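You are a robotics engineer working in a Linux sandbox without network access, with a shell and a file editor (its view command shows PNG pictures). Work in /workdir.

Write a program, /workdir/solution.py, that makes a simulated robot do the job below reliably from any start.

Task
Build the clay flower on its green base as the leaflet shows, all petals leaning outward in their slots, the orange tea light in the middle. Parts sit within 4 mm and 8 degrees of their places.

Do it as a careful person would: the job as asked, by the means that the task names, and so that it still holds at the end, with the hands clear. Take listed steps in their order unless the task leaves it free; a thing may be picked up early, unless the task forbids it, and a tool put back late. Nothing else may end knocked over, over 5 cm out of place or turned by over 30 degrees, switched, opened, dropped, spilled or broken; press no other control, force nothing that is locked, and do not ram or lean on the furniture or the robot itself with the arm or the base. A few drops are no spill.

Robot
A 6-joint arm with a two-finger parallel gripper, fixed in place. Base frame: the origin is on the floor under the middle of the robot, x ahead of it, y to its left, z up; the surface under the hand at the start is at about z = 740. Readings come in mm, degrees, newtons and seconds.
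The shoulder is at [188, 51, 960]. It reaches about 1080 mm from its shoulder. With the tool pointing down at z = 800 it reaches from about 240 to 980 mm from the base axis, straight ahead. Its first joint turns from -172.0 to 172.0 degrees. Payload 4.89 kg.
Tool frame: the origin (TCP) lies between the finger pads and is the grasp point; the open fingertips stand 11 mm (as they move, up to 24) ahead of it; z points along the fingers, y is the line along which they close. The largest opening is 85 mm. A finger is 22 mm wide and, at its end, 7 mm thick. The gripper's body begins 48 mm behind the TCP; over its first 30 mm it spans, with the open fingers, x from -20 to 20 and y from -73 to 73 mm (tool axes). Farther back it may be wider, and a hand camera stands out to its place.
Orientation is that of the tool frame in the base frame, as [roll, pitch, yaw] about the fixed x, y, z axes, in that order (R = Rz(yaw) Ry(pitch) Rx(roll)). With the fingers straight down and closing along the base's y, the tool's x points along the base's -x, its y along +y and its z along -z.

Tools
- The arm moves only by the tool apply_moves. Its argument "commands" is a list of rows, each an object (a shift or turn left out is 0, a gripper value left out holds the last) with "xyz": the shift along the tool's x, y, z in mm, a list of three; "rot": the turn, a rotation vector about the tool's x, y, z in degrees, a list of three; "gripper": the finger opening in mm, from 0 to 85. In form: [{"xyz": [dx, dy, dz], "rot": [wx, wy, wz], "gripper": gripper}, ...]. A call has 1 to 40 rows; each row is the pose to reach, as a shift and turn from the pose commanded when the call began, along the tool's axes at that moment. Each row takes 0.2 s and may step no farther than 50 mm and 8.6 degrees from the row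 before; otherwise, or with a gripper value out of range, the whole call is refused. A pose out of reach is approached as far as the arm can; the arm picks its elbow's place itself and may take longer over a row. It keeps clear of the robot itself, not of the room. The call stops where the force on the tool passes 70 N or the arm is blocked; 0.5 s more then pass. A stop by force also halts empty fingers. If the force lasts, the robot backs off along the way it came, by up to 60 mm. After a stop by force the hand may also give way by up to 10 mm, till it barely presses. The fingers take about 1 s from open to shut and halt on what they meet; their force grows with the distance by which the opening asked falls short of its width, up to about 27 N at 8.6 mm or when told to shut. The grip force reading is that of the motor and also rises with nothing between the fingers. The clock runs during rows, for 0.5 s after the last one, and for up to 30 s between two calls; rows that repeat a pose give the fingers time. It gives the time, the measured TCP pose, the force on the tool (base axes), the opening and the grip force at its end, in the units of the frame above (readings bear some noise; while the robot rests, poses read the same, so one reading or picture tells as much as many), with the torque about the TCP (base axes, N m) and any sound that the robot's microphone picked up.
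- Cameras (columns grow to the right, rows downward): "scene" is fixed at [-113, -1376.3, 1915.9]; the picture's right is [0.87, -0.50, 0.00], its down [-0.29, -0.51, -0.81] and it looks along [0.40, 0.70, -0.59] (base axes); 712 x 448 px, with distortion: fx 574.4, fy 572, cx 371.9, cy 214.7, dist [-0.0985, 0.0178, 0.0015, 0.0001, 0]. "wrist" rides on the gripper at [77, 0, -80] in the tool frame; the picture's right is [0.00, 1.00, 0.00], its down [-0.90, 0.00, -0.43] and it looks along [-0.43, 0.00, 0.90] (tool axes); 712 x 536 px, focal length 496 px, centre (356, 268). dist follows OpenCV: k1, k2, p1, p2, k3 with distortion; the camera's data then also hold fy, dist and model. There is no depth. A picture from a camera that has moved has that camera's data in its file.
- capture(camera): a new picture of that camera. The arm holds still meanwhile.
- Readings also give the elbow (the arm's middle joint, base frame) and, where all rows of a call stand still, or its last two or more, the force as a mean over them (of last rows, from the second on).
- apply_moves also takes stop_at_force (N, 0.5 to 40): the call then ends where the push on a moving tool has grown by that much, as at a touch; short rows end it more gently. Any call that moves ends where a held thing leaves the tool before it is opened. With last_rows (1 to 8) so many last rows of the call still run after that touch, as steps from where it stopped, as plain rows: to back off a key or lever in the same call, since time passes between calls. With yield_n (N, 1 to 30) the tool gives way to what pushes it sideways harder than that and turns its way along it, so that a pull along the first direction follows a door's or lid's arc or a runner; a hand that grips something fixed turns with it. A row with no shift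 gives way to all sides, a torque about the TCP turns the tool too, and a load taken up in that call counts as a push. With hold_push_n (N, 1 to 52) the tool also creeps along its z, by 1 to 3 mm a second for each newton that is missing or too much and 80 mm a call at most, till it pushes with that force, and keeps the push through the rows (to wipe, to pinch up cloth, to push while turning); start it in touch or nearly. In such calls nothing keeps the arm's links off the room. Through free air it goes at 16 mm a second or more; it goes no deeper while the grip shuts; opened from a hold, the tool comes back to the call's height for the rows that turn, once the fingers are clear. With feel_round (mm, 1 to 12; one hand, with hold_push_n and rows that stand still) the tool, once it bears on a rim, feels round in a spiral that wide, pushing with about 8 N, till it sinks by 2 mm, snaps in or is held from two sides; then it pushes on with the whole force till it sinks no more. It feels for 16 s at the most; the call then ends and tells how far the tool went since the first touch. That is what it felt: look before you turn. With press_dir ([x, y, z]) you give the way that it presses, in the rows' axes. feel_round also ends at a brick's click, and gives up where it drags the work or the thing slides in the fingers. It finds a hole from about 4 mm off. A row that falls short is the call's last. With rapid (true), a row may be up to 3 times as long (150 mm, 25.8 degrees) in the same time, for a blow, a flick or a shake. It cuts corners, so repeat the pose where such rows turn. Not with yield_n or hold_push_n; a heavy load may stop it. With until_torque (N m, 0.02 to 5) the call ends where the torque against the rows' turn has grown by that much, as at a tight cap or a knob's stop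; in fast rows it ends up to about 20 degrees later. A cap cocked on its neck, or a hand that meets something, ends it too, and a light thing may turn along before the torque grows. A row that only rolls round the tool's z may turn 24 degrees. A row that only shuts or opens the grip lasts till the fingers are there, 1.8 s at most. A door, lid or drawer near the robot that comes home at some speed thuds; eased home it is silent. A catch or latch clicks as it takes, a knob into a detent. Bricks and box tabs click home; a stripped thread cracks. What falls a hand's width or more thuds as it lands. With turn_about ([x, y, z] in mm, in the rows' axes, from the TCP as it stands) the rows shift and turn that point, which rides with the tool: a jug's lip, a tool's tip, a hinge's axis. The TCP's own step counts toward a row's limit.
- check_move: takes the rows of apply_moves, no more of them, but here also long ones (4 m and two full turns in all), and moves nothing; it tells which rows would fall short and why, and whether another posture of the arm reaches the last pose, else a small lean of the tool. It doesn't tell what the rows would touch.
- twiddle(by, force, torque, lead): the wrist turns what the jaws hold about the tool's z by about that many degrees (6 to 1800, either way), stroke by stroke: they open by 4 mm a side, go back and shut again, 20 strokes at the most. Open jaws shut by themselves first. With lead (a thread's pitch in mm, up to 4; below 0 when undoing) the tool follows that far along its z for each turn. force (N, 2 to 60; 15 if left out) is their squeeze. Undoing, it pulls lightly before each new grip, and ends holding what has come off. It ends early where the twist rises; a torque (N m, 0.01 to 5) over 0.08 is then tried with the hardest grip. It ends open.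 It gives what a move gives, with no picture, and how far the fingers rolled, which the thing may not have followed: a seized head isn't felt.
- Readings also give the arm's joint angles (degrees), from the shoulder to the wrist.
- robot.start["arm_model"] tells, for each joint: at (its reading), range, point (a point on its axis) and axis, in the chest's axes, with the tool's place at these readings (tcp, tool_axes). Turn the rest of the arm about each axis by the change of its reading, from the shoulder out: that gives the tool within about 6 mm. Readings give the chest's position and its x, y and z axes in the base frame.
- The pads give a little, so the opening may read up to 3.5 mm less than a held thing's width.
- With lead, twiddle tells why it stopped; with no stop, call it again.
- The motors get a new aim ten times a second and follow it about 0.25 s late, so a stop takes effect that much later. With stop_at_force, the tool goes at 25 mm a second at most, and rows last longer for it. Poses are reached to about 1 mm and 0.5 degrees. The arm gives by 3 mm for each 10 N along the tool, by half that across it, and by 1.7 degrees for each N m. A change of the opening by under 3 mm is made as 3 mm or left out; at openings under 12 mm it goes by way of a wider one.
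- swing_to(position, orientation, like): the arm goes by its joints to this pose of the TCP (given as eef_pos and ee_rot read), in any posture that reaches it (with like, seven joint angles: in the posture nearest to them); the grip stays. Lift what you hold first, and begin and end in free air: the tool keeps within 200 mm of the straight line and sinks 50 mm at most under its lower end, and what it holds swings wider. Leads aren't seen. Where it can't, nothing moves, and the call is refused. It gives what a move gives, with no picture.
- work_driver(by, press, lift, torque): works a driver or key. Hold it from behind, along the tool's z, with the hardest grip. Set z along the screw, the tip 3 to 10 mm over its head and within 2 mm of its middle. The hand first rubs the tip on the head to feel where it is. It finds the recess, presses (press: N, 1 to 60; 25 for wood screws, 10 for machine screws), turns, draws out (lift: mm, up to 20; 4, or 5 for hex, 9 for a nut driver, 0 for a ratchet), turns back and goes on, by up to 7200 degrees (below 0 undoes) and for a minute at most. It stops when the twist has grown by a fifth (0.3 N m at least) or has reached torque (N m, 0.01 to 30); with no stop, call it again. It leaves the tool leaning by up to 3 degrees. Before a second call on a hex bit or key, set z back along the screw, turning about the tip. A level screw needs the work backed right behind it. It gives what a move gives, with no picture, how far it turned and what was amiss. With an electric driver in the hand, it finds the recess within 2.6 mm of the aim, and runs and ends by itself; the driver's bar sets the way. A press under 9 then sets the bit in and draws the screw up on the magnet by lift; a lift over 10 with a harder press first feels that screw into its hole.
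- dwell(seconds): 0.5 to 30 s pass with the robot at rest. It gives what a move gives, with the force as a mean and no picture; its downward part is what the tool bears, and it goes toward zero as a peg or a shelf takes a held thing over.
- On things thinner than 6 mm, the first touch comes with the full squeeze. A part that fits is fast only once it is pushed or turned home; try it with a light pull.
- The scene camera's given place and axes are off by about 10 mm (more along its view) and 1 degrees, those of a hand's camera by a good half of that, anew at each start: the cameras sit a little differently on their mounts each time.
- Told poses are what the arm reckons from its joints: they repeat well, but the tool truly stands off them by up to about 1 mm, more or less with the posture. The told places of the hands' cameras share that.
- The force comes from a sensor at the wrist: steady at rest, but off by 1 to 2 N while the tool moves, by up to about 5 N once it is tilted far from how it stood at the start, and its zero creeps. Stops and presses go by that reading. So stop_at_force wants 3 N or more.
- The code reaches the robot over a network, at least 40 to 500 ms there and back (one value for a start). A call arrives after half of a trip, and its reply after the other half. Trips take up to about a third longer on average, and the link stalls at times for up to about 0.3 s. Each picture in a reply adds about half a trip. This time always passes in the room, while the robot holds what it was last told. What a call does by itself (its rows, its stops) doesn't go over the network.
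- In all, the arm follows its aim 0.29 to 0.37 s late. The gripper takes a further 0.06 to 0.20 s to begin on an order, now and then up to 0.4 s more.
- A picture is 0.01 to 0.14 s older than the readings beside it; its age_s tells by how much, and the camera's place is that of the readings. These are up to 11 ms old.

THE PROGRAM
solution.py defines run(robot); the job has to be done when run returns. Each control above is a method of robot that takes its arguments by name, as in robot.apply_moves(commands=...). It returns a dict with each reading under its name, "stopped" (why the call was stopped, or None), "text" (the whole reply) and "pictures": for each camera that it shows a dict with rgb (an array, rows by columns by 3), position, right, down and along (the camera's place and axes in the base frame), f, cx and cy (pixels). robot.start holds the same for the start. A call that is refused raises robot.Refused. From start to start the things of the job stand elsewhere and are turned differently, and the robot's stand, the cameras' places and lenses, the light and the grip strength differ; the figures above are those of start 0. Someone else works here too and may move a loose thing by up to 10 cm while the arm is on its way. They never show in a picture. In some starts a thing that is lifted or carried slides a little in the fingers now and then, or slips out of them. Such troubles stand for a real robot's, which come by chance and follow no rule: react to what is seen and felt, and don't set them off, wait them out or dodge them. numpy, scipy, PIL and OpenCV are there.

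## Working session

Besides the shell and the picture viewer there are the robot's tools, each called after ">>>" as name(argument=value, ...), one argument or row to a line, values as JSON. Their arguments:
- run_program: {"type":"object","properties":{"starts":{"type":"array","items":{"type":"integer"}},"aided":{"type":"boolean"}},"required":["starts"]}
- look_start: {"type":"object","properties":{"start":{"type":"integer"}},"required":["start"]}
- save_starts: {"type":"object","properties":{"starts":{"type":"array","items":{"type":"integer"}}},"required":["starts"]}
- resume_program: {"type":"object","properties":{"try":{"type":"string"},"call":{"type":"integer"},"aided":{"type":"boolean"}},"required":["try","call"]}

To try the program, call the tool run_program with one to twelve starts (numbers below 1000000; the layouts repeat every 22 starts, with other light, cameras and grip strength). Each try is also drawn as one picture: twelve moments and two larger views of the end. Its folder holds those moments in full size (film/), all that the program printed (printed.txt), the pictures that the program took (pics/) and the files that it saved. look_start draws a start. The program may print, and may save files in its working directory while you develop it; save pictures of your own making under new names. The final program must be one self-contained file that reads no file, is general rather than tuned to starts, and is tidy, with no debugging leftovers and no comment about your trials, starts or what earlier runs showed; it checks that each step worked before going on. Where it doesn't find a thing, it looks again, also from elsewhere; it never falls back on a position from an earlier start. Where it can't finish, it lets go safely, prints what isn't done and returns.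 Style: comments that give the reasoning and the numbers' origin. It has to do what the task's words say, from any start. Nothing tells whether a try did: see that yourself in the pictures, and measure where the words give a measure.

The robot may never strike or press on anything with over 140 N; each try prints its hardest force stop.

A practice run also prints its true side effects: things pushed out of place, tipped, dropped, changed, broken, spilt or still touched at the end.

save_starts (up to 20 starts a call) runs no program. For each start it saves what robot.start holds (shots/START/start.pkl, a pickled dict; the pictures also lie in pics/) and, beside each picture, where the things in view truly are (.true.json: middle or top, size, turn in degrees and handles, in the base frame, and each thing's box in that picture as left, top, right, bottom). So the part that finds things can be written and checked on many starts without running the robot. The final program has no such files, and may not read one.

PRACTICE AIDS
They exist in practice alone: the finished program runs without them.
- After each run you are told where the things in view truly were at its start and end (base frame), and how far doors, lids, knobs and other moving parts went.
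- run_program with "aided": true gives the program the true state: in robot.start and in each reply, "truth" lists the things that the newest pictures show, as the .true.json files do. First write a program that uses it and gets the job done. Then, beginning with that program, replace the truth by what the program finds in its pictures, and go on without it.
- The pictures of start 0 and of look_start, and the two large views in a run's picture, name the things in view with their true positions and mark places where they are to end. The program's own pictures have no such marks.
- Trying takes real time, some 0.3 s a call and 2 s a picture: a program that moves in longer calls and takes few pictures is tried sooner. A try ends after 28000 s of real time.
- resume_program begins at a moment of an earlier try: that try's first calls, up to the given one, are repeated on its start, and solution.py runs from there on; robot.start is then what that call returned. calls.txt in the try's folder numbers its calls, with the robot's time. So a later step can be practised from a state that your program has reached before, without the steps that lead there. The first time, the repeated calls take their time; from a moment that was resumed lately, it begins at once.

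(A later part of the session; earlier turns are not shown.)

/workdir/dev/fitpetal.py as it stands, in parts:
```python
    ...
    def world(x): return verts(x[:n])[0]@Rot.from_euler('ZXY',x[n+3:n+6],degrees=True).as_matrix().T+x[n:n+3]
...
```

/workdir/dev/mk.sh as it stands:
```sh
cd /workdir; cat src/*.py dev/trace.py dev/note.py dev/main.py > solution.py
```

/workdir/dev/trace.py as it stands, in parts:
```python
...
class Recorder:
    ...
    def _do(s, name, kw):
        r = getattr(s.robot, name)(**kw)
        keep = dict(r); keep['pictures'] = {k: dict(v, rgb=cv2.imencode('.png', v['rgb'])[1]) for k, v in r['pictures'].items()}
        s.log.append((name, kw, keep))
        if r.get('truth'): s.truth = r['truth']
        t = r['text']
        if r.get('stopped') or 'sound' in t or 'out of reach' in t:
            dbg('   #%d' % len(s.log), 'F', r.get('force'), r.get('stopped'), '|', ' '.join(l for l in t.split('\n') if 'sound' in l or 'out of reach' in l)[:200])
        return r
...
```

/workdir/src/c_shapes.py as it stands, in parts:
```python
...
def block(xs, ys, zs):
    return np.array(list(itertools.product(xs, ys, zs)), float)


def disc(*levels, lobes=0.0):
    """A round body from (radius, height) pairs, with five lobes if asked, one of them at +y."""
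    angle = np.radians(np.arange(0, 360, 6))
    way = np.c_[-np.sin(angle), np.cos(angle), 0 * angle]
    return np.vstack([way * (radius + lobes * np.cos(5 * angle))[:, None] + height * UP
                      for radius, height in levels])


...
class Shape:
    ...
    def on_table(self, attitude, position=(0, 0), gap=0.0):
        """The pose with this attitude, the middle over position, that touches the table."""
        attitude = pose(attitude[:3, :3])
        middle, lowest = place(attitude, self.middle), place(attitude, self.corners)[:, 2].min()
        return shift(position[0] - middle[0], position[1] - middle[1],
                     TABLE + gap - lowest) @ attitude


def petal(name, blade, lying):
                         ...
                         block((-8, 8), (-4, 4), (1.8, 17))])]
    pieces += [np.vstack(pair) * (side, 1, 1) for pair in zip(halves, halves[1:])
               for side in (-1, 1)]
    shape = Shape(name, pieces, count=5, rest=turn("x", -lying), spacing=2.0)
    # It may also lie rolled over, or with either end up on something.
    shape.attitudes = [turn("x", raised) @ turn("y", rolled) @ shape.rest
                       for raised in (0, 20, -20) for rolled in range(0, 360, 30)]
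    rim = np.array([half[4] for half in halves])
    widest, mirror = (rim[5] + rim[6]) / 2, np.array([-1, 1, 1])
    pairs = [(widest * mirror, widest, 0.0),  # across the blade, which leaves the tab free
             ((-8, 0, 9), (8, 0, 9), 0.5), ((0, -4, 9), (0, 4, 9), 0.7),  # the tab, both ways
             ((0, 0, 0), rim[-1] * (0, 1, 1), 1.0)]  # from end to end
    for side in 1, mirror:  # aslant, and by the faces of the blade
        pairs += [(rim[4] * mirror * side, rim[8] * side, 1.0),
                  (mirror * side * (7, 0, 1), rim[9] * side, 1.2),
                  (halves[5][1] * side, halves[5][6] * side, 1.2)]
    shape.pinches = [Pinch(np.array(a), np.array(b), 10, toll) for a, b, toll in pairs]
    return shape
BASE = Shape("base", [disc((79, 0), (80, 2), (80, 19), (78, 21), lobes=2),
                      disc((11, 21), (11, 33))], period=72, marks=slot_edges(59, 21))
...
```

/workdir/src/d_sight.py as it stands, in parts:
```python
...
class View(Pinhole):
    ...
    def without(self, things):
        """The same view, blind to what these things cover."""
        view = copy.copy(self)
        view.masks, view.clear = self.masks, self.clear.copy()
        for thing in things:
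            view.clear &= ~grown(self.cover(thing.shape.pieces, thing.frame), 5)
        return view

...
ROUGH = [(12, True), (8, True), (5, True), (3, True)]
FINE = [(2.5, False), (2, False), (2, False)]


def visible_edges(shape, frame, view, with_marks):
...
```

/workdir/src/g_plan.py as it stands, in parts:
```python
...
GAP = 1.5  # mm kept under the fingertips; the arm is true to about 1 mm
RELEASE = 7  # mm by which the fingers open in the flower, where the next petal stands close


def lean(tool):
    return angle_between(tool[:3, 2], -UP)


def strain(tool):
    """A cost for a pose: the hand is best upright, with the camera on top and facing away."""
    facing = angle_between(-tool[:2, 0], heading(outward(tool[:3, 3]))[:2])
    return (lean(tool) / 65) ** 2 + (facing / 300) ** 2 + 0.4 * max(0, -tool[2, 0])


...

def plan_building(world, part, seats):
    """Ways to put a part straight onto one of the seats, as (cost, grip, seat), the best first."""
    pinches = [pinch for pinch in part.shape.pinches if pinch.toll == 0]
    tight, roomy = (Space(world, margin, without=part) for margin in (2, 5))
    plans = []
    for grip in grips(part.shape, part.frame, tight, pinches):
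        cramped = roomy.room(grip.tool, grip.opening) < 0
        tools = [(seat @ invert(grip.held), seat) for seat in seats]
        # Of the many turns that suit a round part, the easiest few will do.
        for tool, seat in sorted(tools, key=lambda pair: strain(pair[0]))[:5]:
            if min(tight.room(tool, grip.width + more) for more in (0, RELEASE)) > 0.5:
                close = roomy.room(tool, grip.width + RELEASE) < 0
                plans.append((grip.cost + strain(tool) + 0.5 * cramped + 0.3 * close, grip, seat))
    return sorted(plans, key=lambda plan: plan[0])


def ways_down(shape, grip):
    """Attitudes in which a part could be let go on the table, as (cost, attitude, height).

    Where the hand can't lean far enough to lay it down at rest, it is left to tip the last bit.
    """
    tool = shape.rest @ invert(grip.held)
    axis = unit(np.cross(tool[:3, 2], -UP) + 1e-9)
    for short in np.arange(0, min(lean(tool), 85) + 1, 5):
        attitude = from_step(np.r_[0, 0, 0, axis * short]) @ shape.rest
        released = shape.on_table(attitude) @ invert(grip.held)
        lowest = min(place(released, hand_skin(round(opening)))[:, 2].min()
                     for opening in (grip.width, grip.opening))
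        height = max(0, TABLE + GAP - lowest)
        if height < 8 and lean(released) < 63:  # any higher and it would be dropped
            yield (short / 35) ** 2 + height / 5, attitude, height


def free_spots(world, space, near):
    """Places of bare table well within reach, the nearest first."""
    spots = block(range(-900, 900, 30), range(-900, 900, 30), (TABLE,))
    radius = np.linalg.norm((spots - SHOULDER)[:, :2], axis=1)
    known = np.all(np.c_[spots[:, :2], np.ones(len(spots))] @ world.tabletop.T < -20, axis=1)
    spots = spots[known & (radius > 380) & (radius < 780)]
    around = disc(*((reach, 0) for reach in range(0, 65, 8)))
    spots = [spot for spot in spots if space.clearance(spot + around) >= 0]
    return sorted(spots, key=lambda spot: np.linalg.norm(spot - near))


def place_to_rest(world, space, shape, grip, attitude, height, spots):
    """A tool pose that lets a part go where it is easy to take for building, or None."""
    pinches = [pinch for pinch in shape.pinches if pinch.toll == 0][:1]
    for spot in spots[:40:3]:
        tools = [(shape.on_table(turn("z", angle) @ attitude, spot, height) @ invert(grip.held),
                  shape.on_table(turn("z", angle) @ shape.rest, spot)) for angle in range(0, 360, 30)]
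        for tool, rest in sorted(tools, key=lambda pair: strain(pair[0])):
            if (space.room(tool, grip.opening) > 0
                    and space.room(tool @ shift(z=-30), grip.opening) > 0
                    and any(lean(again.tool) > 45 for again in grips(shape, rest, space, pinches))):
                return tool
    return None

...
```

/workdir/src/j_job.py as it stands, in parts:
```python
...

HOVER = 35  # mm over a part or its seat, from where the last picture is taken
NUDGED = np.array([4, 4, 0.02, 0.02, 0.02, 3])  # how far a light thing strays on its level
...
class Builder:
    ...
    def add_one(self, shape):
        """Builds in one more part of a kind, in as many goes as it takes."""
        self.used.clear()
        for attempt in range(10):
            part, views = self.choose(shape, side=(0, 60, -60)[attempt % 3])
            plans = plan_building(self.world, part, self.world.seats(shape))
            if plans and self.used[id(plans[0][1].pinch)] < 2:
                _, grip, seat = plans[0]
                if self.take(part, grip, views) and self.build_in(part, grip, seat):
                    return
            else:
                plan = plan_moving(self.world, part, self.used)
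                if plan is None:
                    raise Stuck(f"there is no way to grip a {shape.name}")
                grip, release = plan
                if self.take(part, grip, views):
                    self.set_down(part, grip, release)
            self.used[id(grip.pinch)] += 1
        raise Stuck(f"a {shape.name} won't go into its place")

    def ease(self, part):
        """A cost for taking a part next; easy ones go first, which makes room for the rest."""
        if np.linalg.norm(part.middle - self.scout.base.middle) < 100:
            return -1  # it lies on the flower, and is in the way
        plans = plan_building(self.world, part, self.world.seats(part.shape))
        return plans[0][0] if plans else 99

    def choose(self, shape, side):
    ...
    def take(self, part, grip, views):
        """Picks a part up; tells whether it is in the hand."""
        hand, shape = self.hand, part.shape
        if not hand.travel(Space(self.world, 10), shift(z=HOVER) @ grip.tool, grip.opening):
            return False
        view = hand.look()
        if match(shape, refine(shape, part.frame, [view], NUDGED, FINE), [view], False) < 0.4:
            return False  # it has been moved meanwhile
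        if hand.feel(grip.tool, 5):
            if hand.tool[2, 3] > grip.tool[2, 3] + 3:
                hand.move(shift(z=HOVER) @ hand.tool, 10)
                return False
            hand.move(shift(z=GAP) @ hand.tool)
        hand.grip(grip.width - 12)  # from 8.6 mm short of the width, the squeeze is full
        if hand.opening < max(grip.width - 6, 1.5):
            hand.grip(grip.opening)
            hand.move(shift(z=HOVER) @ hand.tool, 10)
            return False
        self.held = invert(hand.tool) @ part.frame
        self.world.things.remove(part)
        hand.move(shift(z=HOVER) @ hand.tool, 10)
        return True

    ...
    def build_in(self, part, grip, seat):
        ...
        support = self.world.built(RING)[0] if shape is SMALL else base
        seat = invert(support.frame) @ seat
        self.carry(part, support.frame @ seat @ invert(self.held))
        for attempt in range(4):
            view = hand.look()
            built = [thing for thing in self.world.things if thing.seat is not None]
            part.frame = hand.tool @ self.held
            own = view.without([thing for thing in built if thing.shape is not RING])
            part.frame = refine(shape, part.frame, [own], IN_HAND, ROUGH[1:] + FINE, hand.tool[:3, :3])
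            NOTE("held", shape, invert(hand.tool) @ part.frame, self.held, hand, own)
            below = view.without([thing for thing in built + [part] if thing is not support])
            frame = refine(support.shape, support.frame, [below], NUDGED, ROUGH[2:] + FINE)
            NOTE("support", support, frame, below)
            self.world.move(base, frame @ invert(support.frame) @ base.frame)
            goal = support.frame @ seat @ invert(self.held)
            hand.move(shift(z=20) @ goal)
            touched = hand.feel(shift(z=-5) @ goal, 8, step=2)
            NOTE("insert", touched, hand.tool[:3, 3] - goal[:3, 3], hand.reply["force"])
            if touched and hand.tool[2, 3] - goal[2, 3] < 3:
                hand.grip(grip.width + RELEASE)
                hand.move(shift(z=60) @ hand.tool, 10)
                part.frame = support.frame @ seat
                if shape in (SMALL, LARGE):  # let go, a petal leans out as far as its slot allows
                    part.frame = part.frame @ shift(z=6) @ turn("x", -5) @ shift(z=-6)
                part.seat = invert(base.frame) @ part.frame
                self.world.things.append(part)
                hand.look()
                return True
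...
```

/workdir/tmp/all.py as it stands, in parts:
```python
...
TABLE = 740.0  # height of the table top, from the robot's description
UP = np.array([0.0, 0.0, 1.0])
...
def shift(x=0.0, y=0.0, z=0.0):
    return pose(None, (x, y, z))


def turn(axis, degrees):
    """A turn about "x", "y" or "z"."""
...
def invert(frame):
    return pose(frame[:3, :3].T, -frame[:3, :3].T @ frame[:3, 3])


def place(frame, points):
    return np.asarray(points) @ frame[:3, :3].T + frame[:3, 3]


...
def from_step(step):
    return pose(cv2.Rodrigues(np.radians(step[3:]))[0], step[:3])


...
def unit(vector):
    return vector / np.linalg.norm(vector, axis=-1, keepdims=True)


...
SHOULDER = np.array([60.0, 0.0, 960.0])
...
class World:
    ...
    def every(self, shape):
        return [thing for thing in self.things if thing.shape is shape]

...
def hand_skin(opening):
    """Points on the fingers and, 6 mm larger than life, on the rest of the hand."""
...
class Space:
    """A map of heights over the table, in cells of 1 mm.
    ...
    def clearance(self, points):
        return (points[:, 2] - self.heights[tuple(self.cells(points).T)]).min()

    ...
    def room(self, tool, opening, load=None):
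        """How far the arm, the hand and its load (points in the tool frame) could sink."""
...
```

View /workdir/tmp/a.png

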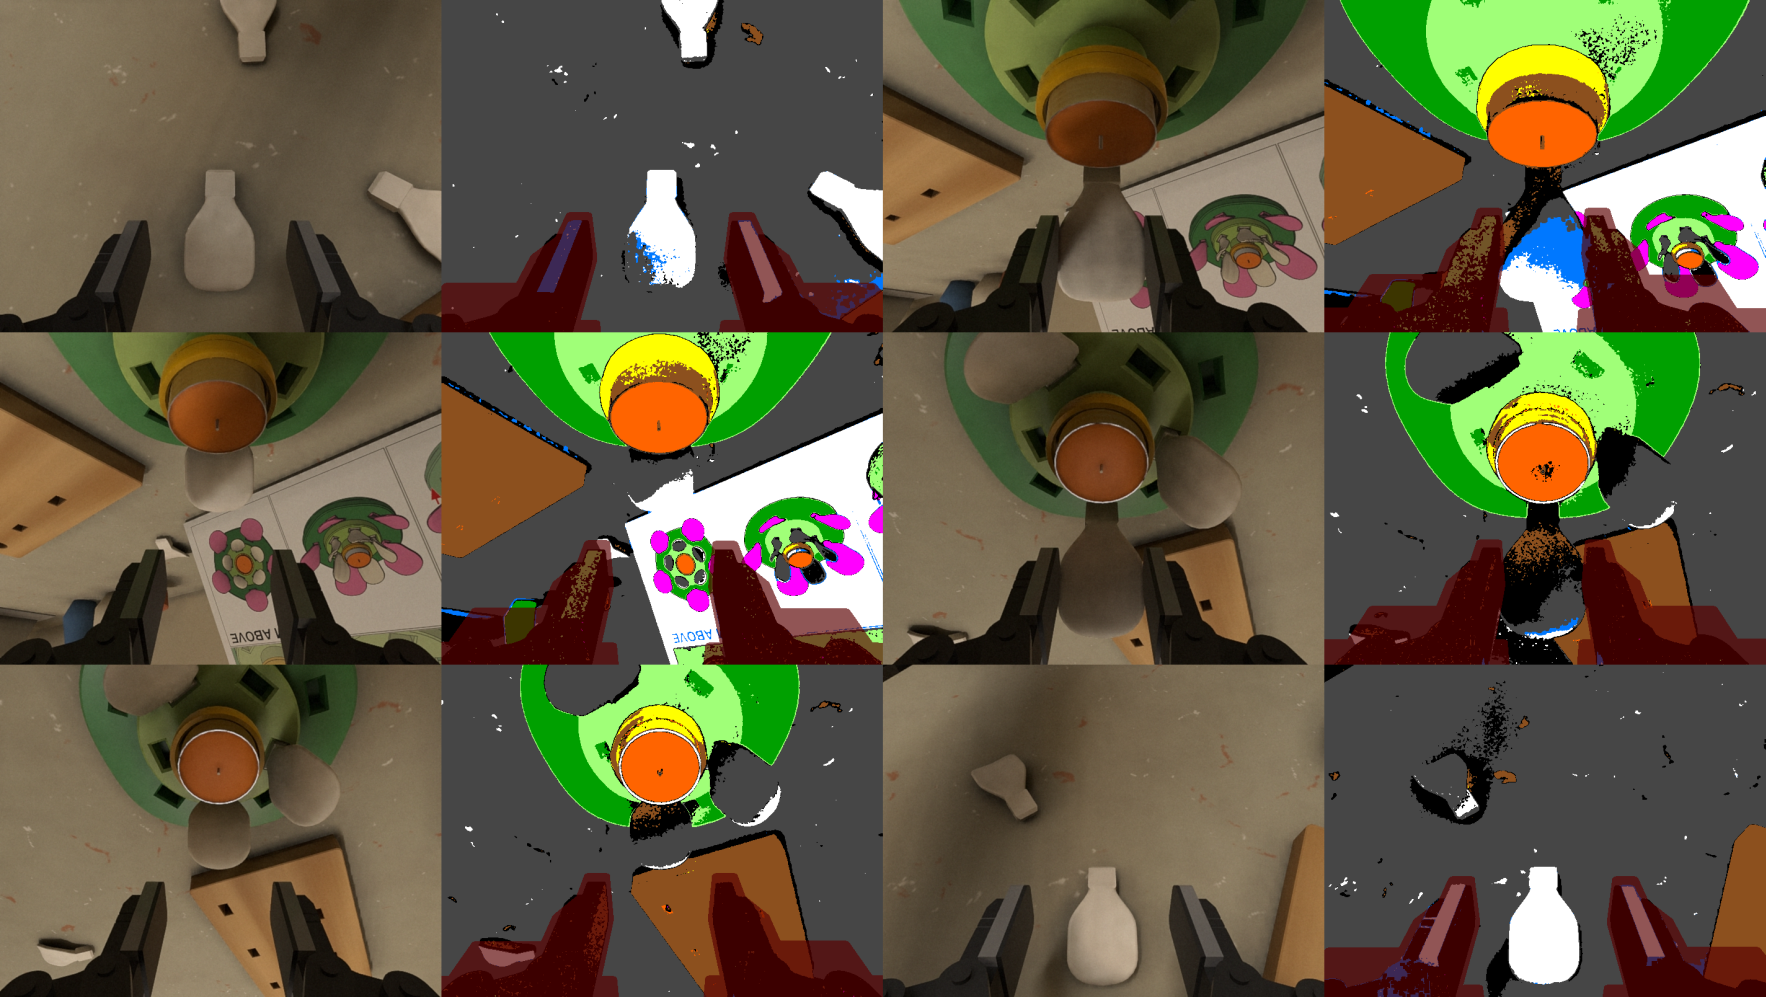

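```bash
cd /workdir; python3 - <<'E'
p='src/c_shapes.py'; s=open(p).read()
s=s.replace('''    widest, mirror = (rim[5] + rim[6]) / 2, np.array([-1, 1, 1])
''','''    # At the outer end of the blade's widest stretch, the fingers keep clear of its neighbours.
    widest, mirror = (rim[6] + rim[7]) / 2, np.array([-1, 1, 1])
''')
open(p,'w').write(s)
p='src/g_plan.py'; s=open(p).read()
s=s.replace("RELEASE = 7 ","RELEASE = 5 ")
old=s[s.index("def plan_building"):]
new='''def ways_down(shape, grip):
    """Attitudes in which a part could be let go on the table, as (cost, attitude, height).

    Where the hand can't lean far enough to lay it down at rest, it is left to tip the last bit.
    """
    tool = shape.rest @ invert(grip.held)
    axis = unit(np.cross(tool[:3, 2], -UP) + 1e-9)
    for short in np.arange(0, min(lean(tool), 85) + 1, 5):
        attitude = from_step(np.r_[0, 0, 0, axis * short]) @ shape.rest
        released = shape.on_table(attitude) @ invert(grip.held)
        lowest = min(place(released, hand_skin(round(opening)))[:, 2].min()
                     for opening in (grip.width, grip.opening))
        height = max(0, TABLE + GAP - lowest)
        if height < 8 and lean(released) < 63:  # any higher and it would be dropped
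            yield (short / 35) ** 2 + height / 5, attitude, height


class Planner:
    """Plans how to handle one part among all the other things."""

    def __init__(self, world, part):
        self.world, self.part, self.shape = world, part, part.shape
        self.tight, self.roomy = (Space(world, margin, without=part) for margin in (2, 5))

    def grips(self, frame, pinches):
        """The grips that can be had, dearer where a finger comes close to another thing."""
        for grip in grips(self.shape, frame, self.tight, pinches):
            cramped = self.roomy.room(grip.tool, grip.opening) < 0
            yield grip._replace(cost=grip.cost + 0.5 * cramped)

    def building(self, frame):
        """The best way from a pose straight into the flower, as (cost, grip, seat)."""
        best, seats = (np.inf, None, None), self.world.seats(self.shape)
        pinches = [pinch for pinch in self.shape.pinches if pinch.toll == 0]
        for grip in sorted(self.grips(frame, pinches), key=lambda grip: grip.cost):
            for seat in seats:
                tool = seat @ invert(grip.held)
                cost = grip.cost + strain(tool)
                if cost < best[0] and min(self.tight.room(tool, grip.width + more)
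                                          for more in (0, RELEASE)) > 0.5:
                    cost += 0.3 * (self.roomy.room(tool, grip.width) < 0)
                    best = min(best, (cost, grip, seat), key=lambda plan: plan[0])
        return best

    def free_spots(self):
        """Places of bare table well within reach, those near the part and the base first."""
        spots = block(range(-900, 900, 25), range(-900, 900, 25), (TABLE,))
        radius = np.linalg.norm((spots - SHOULDER)[:, :2], axis=1)
        known = np.c_[spots[:, :2], np.ones(len(spots))] @ self.world.tabletop.T < -20
        spots = spots[known.all(1) & (radius > 380) & (radius < 800)]
        around = disc(*((reach, 0) for reach in range(0, 57, 8)))
        spots = [spot for spot in spots if self.roomy.clearance(spot + around) >= 0]
        ends = self.part.middle, self.world.every(BASE)[0].middle
        return sorted(spots, key=lambda spot: np.linalg.norm(spot - ends, axis=1).sum())

    def release(self, grip, attitude, height, spots):
        """A tool pose that lets the part go where it is easy to take for building, or None."""
        for spot in spots[:48:4]:
            turns = [turn("z", angle) for angle in range(0, 360, 30)]
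            tools = [self.shape.on_table(yaw @ attitude, spot, height) @ invert(grip.held)
                     for yaw in turns]
            for tool, yaw in sorted(zip(tools, turns), key=lambda pair: strain(pair[0])):
                if (min(self.roomy.room(tool @ shift(z=-back), grip.opening) for back in (0, 30)) > 0
                        and self.building(self.shape.on_table(yaw @ self.shape.rest, spot))[0] < EASY):
                    return tool
        return None

    def moving(self, used):
        """A grip and a pose to let go in that leave the part lying better, or None.

        A pinch that has been used on this part before, and so didn't help, costs more.
        """
        options = [(grip.cost + used[id(grip.pinch)] + more, grip, attitude, height)
                   for grip in self.grips(self.part.frame, self.shape.pinches)
                   for more, attitude, height in ways_down(self.shape, grip)]
        spots = self.free_spots()
        for _, grip, attitude, height in sorted(options, key=lambda option: option[0])[:10]:
            tool = self.release(grip, attitude, height, spots)
            if tool is not None:
                return grip, tool
        return None
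'''
s=s.replace(old,new)
s=s.replace('''

def lean(tool):''','''EASY, HARD = 2.2, 4.0  # costs of plans: on a bare table it is 1.5; over HARD the grip is scant


def lean(tool):''',1)
open(p,'w').write(s)
p='src/j_job.py'; s=open(p).read()
old=s[s.index("            plans = plan_building(self.world, part, self.world.seats(shape))\n            if plans and"):s.index("                if plan is None:")]
new='''            planner = Planner(self.world, part)
            cost, grip, seat = planner.building(part.frame)
            if cost < HARD and self.used[id(grip.pinch)] < 2:
                if self.take(part, grip, views) and self.build_in(part, grip, seat):
                    return
            else:
                plan = planner.moving(self.used)
'''
s=s.replace(old,new)
s=s.replace('''        plans = plan_building(self.world, part, self.world.seats(part.shape))
        return plans[0][0] if plans else 99
''','''        return Planner(self.world, part).building(part.frame)[0]
''')
s=s.replace("IN_HAND, ROUGH[1:] + FINE, hand.tool[:3, :3])","IN_HAND, EDGES, hand.tool[:3, :3])")
s=s.replace('''            below = view.without(''','''            self.held = invert(hand.tool) @ part.frame
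            below = view.without(''')
s=s.replace("HOVER = 35 ","HOVER = 50 ")
s=s.replace("hand.grip(grip.width + RELEASE)","hand.grip(max(grip.width, hand.opening) + RELEASE)")
open(p,'w').write(s)
p='src/d_sight.py'; s=open(p).read()
s=s.replace('''(2, False), (2, False)]
''','''(2, False), (2, False)]
EDGES = [(9, False), (6, False), (4, False)] + FINE
''')
open(p,'w').write(s)
p='dev/trace.py'; s=open(p).read()
s=s.replace("if r.get('stopped') or","if r.get('stopped') and 'as much as was asked' not in r['stopped'] or")
s=s.replace("'sound' in t or","'sound' in t.lower() or 'heard' in t or")
open(p,'w').write(s)
E
sh dev/mk.sh
```

```text
(no output)
```

>>> run_program(
  starts=[0,1,2],
  aided=true,
)

```text
start 0: the program ran to its end; ended at 741 s after 397 calls; force stops 0; side effects: bloom large is still touched; picture: runs/016_start0/film.png
truly, at the start (base frame, mm): clay flower base middle [678.0, -95.0, 756.0], turned 122.0 degrees; clay petal ring middle [322.0, 12.0, 755.0], turned 112.0 degrees; clay candle seat middle [506.0, -411.0, 751.0], turned 147.0 degrees; orange tea light middle [486.0, -71.0, 747.0], turned -178.0 degrees; large clay petal middle [521.0, 373.0, 743.0], turned -50.0 degrees; large clay petal middle [627.0, 70.0, 754.0], turned -15.0 degrees; large clay petal middle [804.0, 331.0, 743.0], turned 99.0 degrees; large clay petal middle [477.0, 87.0, 743.0], turned 141.0 degrees; large clay petal middle [768.0, 67.0, 743.0], turned -175.0 degrees; small clay petal middle [860.0, -334.0, 744.0], turned -116.0 degrees; small clay petal middle [778.0, -299.0, 744.0], turned -151.0 degrees; small clay petal middle [560.0, -259.0, 744.0], turned -68.0 degrees; small clay petal middle [658.0, -600.0, 744.0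], turned -163.0 degrees; small clay petal middle [402.0, -276.0, 744.0], turned 64.0 degrees
truly, at the end (base frame, mm): clay flower base middle [678.0, -95.0, 756.0], turned 122.0 degrees; clay petal ring middle [679.0, -94.0, 776.0], turned 123.0 degrees; clay candle seat middle [678.0, -94.0, 793.0], turned -164.0 degrees; orange tea light middle [678.0, -95.0, 805.0], turned 172.0 degrees; large clay petal middle [759.0, -100.0, 772.0], turned -94.0 degrees; large clay petal middle [627.0, 70.0, 754.0], turned -15.0 degrees; large clay petal middle [698.0, -172.0, 772.0], turned -166.0 degrees; large clay petal middle [621.0, -49.0, 822.0], turned 54.0 degrees; large clay petal middle [768.0, 67.0, 743.0], turned -175.0 degrees; small clay petal middle [716.0, -70.0, 791.0], turned -57.0 degrees; small clay petal middle [714.0, -122.0, 791.0], turned -129.0 degrees; small clay petal middle [662.0, -136.0, 791.0], turned 159.0 degrees; small clay petal middle [634.0, -92.0, 791.0], turned 87.0 degrees; small clay petal middle [667.0, -51.0, 791.0], turned 15.0 degrees; large petal drying board middle [664.0, 192.0, 750.0], turned -90.0 degrees; flower leaflet middle [917.0, -59.0, 873.0], turned -90.0 degrees
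Not done: insertion

start 1: the program ran to its end; ended at 745 s after 392 calls; force stops 0; side effects: none; picture: runs/016_start1/film.png
truly, at the start (base frame, mm): clay flower base middle [422.0, 567.0, 756.0], turned 129.0 degrees; clay petal ring middle [62.0, 632.0, 755.0], turned 178.0 degrees; clay candle seat middle [504.0, 403.0, 751.0], turned -72.0 degrees; orange tea light middle [526.0, 258.0, 747.0], turned -55.0 degrees; large clay petal middle [208.0, 559.0, 743.0], turned 8.0 degrees; large clay petal middle [254.0, 984.0, 743.0], turned -59.0 degrees; large clay petal middle [341.0, 366.0, 743.0], turned 144.0 degrees; large clay petal middle [405.0, 876.0, 743.0], turned -140.0 degrees; large clay petal middle [109.0, 800.0, 743.0], turned -162.0 degrees; small clay petal middle [854.0, 493.0, 744.0], turned -1.0 degrees; small clay petal middle [663.0, 189.0, 744.0], turned -48.0 degrees; small clay petal middle [764.0, 442.0, 753.0], turned 170.0 degrees; small clay petal middle [519.0, 706.0, 744.0], turned -43.0 degrees; small clay petal middle [605.0, 569.0, 744.0], turned 136.0 degrees; large petal drying board middle [297.0, 782.0, 750.0], turned -45.0 degrees
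truly, at the end (base frame, mm): clay flower base middle [422.0, 567.0, 756.0], turned 129.0 degrees; clay petal ring middle [423.0, 568.0, 776.0], turned 129.0 degrees; clay candle seat middle [423.0, 568.0, 793.0], turned -57.0 degrees; orange tea light middle [423.0, 569.0, 805.0], turned -39.0 degrees; large clay petal middle [443.0, 646.0, 772.0], turned -15.0 degrees; large clay petal middle [341.0, 691.0, 763.0], turned -2.0 degrees; large clay petal middle [452.0, 493.0, 772.0], turned -159.0 degrees; large clay petal middle [503.0, 573.0, 772.0], turned -87.0 degrees; large clay petal middle [361.0, 517.0, 772.0], turned 129.0 degrees; small clay petal middle [461.0, 544.0, 791.0], turned -123.0 degrees; small clay petal middle [458.0, 597.0, 791.0], turned -51.0 degrees; small clay petal middle [378.0, 566.0, 791.0], turned 93.0 degrees; small clay petal middle [407.0, 611.0, 791.0], turned 21.0 degrees; small clay petal middle [412.0, 525.0, 791.0], turned 165.0 degrees; large petal drying board middle [297.0, 782.0, 750.0], turned -45.0 degrees; flower leaflet middle [675.0, 746.0, 873.0], turned -50.0 degrees
^^^^^^^^^^^^^^^^^
  File "solution.py", line 1551, in g
    r = f(self, *a, **k)
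  File "solution.py", line 1464, in set_down
    self.carry(part, release)
    ~~~~~~~~~~^^^^^^^^^^^^^^^
  File "solution.py", line 1459, in carry
    return self.hand.travel(Space(self.world, 10), shift(z=HOVER) @ goal,
           ~~~~~~~~~~~~~~~~^^^^^^^^^^^^^^^^^^^^^^^^^^^^^^^^^^^^^^^^^^^^^^
                            load=place(self.held, part.shape.skin[::3]))
                            ^^^^^^^^^^^^^^^^^^^^^^^^^^^^^^^^^^^^^^^^^^^^
  File "solution.py", line 1234, in travel
    raise Bumped
<run_path>.Bumped

start 2: the program ran to its end; ended at 701 s after 392 calls; force stops 0; side effects: bloom large is still touched; picture: runs/016_start2/film.png
truly, at the start (base frame, mm): clay flower base middle [495.0, 551.0, 756.0], turned 133.0 degrees; clay petal ring middle [453.0, 382.0, 755.0], turned 43.0 degrees; clay candle seat middle [956.0, 393.0, 751.0], turned 102.0 degrees; orange tea light middle [532.0, 311.0, 747.0], turned -120.0 degrees; large clay petal middle [383.0, 886.0, 754.0], turned 118.0 degrees; large clay petal middle [226.0, 435.0, 743.0], turned 180.0 degrees; large clay petal middle [215.0, 647.0, 743.0], turned -17.0 degrees; large clay petal middle [435.0, 832.0, 753.0], turned 92.0 degrees; large clay petal middle [321.0, 623.0, 743.0], turned 85.0 degrees; small clay petal middle [771.0, 215.0, 744.0], turned -55.0 degrees; small clay petal middle [516.0, 219.0, 744.0], turned 44.0 degrees; small clay petal middle [677.0, 567.0, 744.0], turned 43.0 degrees; small clay petal middle [552.0, 710.0, 744.0], turned 49.0 degrees; small clay petal middle [878.0, 546.0, 744.0], turned -89.0 degrees
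truly, at the end (base frame, mm): clay flower base middle [495.0, 551.0, 756.0], turned 133.0 degrees; clay petal ring middle [497.0, 553.0, 776.0], turned 62.0 degrees; clay candle seat middle [497.0, 553.0, 793.0], turned 124.0 degrees; orange tea light middle [498.0, 553.0, 805.0], turned -98.0 degrees; large clay petal middle [531.0, 480.0, 772.0], turned -155.0 degrees; large clay petal middle [423.0, 588.0, 823.0], turned 62.0 degrees; large clay petal middle [511.0, 631.0, 772.0], turned -11.0 degrees; large clay petal middle [438.0, 497.0, 772.0], turned 133.0 degrees; small clay petal middle [477.0, 593.0, 791.0], turned 26.0 degrees; small clay petal middle [489.0, 508.0, 791.0], turned 170.0 degrees; small clay petal middle [452.0, 546.0, 791.0], turned 98.0 degrees; small clay petal middle [530.0, 583.0, 791.0], turned -46.0 degrees; small clay petal middle [537.0, 531.0, 791.0], turned -118.0 degrees; large petal drying board middle [351.0, 825.0, 750.0], turned -53.0 degrees; flower leaflet middle [688.0, 815.0, 873.0], turned -44.0 degrees; small petal drying board middle [750.0, 401.0, 750.0], turned -45.0 degrees
Not done: insertion
```

```bash
cd /workdir; cut -c1-150 runs/016_start0/dbg.txt | tail -n +20
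```

```text
#133 t237 build_in True
#138 t244 choose ('small petal', [778.0, -299.0, 744.0], 'tilt', '73', 'score 0.81')
#144 t259 take True toll 0.0 cost 0.57 lean 30 cam 0.5 width 36.1/36.0 open 56
   held fit: d [ 0.07 -0.42  0.44] rot [-0.51 -0.94 -1.08] edge 0.72>0.85 col 0.32>0.36 w 36.0
   support ring [-0.14  0.02  0.72] edge 0.79
   insert True [-0.78 -0.07  0.34] [-0.3, -0.8, 3.0]
#153 t275 build_in True
#158 t282 choose ('small petal', [402.0, -277.0, 744.0], 'tilt', '72', 'score 0.89')
#164 t295 take True toll 0.0 cost 0.59 lean 25 cam -0.4 width 36.1/36.0 open 56
   held fit: d [-0.3  -0.2  -0.05] rot [ 0.04 -0.74 -0.64] edge 0.74>0.92 col 0.44>0.54 w 36.0
   support ring [0.57 0.08 0.62] edge 0.61
   insert True [ 0.19 -0.36 -0.28] [0.5, 0.6, 0.3]
#173 t312 build_in True
#181 t325 choose ('small petal', [860.0, -334.0, 744.0], 'tilt', '72', 'score 0.78')
#187 t339 take True toll 1.0 cost 2.78 lean 41 cam -0.6 width 41.5/41.0 open 61
#193 t352 set_down ([550.0, -175.0, 744.0], 'off rest 0')
#198 t359 choose ('small petal', [549.0, -175.0, 744.0], 'tilt', '72', 'score 0.88')
#204 t373 take True toll 0.0 cost 0.66 lean 40 cam 0.6 width 36.1/36.0 open 56
   held fit: d [-0.59  0.01  0.04] rot [ 0.24  1.03 -0.32] edge 0.78>0.82 col 0.07>0.08 w 36.0
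   support ring [-1.42  1.87  0.07] edge 0.81
   insert True [0.87 0.57 0.25] [0.2, 0.6, 2.6]
#213 t389 build_in True
#219 t398 choose ('small petal', [560.0, -259.0, 743.0], 'tilt', '72', 'score 0.70')
#226 t412 take True toll 0.5 cost 2.63 lean 0 cam -0.0 width 16.0/15.8 open 36
#232 t425 set_down ([550.0, -175.0, 744.0], 'off rest 0')
#239 t434 choose ('small petal', [552.0, -177.0, 744.0], 'tilt', '72', 'score 0.86')
#244 t446 take True toll 0.0 cost 0.65 lean 40 cam 0.6 width 36.1/36.0 open 56
   held fit: d [-0.84 -0.26  0.66] rot [-0.54  1.05 -0.2 ] edge 0.72>0.80 col 0.11>0.12 w 36.0
   support ring [ 1.72 -0.6   0.38] edge 0.91
   insert True [ 0.26 -0.09  0.18] [0.5, -0.8, 0.8]
#253 t463 build_in True
#259 t474 choose ('small petal', [658.0, -600.0, 744.0], 'tilt', '72', 'score 0.88')
#265 t488 take True toll 0.0 cost 0.28 lean 0 cam 0.0 width 36.1/35.6 open 56
#270 t500 set_down ([625.0, -550.0, 744.0], 'off rest 0')
#276 t507 choose ('small petal', [625.0, -551.0, 744.0], 'tilt', '72', 'score 0.88')
#283 t525 take True toll 0.0 cost 0.89 lean 30 cam -0.5 width 36.1/36.0 open 56
   held fit: d [-0.85 -0.    1.5 ] rot [-0.36 -1.33  0.16] edge 0.79>0.94 col 0.31>0.39 w 36.0
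   support ring [0. 0. 0.] edge 0.00
   insert True [ 0.8  -0.22 -1.39] [0.0, 0.6, -1.1]
#292 t543 build_in True
#299 t555 choose ('large petal', [521.0, 372.0, 744.0], 'tilt', '54', 'score 0.80')
#305 t567 take True toll 0.0 cost 0.62 lean 40 cam 0.6 width 51.7/51.8 open 72
   held fit: d [-1.63  0.14  1.03] rot [ 0.02 -1.51 -0.13] edge 0.79>0.85 col 0.74>0.79 w 51.8
   support base [-0.14 -1.46 -1.71] edge 0.89
   insert True [ 0.68 -0.06 -1.04] [1.1, 0.0, 1.8]
#314 t583 build_in True
#320 t595 choose ('large petal', [804.0, 331.0, 744.0], 'tilt', '52', 'score 0.84')
#326 t612 take True toll 0.0 cost 0.92 lean 40 cam 0.6 width 51.7/51.8 open 72
   held fit: d [-1.18 -0.73  1.36] rot [-0.43 -1.58 -0.68] edge 0.67>0.88 col 0.65>0.86 w 51.8
   support base [ 0.33  0.24 -0.12] edge 0.90
   insert False [ 0.58 -0.32 -1.24] [-1.1, -2.4, 6.8]
   held fit: d [-0.07 -0.14 -0.02] rot [ 0.2  -0.29  0.14] edge 0.88>0.90 col 0.87>0.88 w 51.8
   support base [-0.11 -0.    0.12] edge 0.90
   insert False [ 0.54 -0.59 -1.52] [-1.0, -1.1, 7.0]
   held fit: d [-0.1 -0.1 -0.1] rot [ 0.22 -1.29  0.12] edge 0.84>0.90 col 0.82>0.88 w 51.8
   support base [ 0.05  0.29 -0.04] edge 0.86
   insert False [ 0.74 -0.95 -1.58] [-1.1, -0.1, 7.1]
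   held fit: d [-0.2  -0.08 -0.24] rot [ 0.13 -0.7   0.15] edge 0.88>0.90 col 0.86>0.88 w 51.8
   support base [ 0.02 -0.11 -0.01] edge 0.93
   insert True [ 0.29 -0.66 -1.25] [-0.4, -0.8, 1.4]
#347 t655 build_in True
#354 t666 choose ('large petal', [478.0, 88.0, 743.0], 'tilt', '53', 'score 0.82')
#360 t680 take True toll 0.0 cost 0.26 lean 0 cam 0.0 width 51.7/51.5 open 72
#365 t691 set_down ([549.0, 25.0, 744.0], 'off rest 0')
#372 t701 choose ('large petal', [550.0, 25.0, 743.0], 'tilt', '52', 'score 0.80')
#378 t714 take True toll 0.0 cost 0.88 lean 40 cam -0.6 width 51.7/51.8 open 72
   held fit: d [-0.22 -0.1  -1.5 ] rot [-1.37 -1.48  0.  ] edge 0.69>0.89 col 0.62>0.88 w 51.8
   support base [-0.32 -1.7   1.18] edge 0.73
   insert True [ 0.82  0.21 13.26] [1.5, 2.7, -0.1]
   held fit: d [ 0.54  0.03 -0.06] rot [0.21 0.15 0.07] edge 0.82>0.80 col 0.81>0.78 w 51.8
   support base [ 1.05 -2.75  0.54] edge 0.64
   insert True [-0.28 -0.34 15.44] [-0.1, 0.0, 0.5]
   held fit: d [-0.01 -0.02 -0.7 ] rot [-0.28 -0.65  0.05] edge 0.71>0.89 col 0.70>0.87 w 51.8
   support base [ 0.96 -0.08  1.18] edge 0.70
   insert True [ 0.38 -0.25 16.35] [0.0, 0.9, 0.9]
   held fit: d [-0.05  0.07  0.44] rot [ 0.35 -0.06  0.63] edge 0.86>0.87 col 0.85>0.86 w 51.8
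   support base [0.11 0.17 0.55] edge 0.72
   insert True [ 0.08 -0.08 15.71] [0.1, 2.0, 0.1]
```

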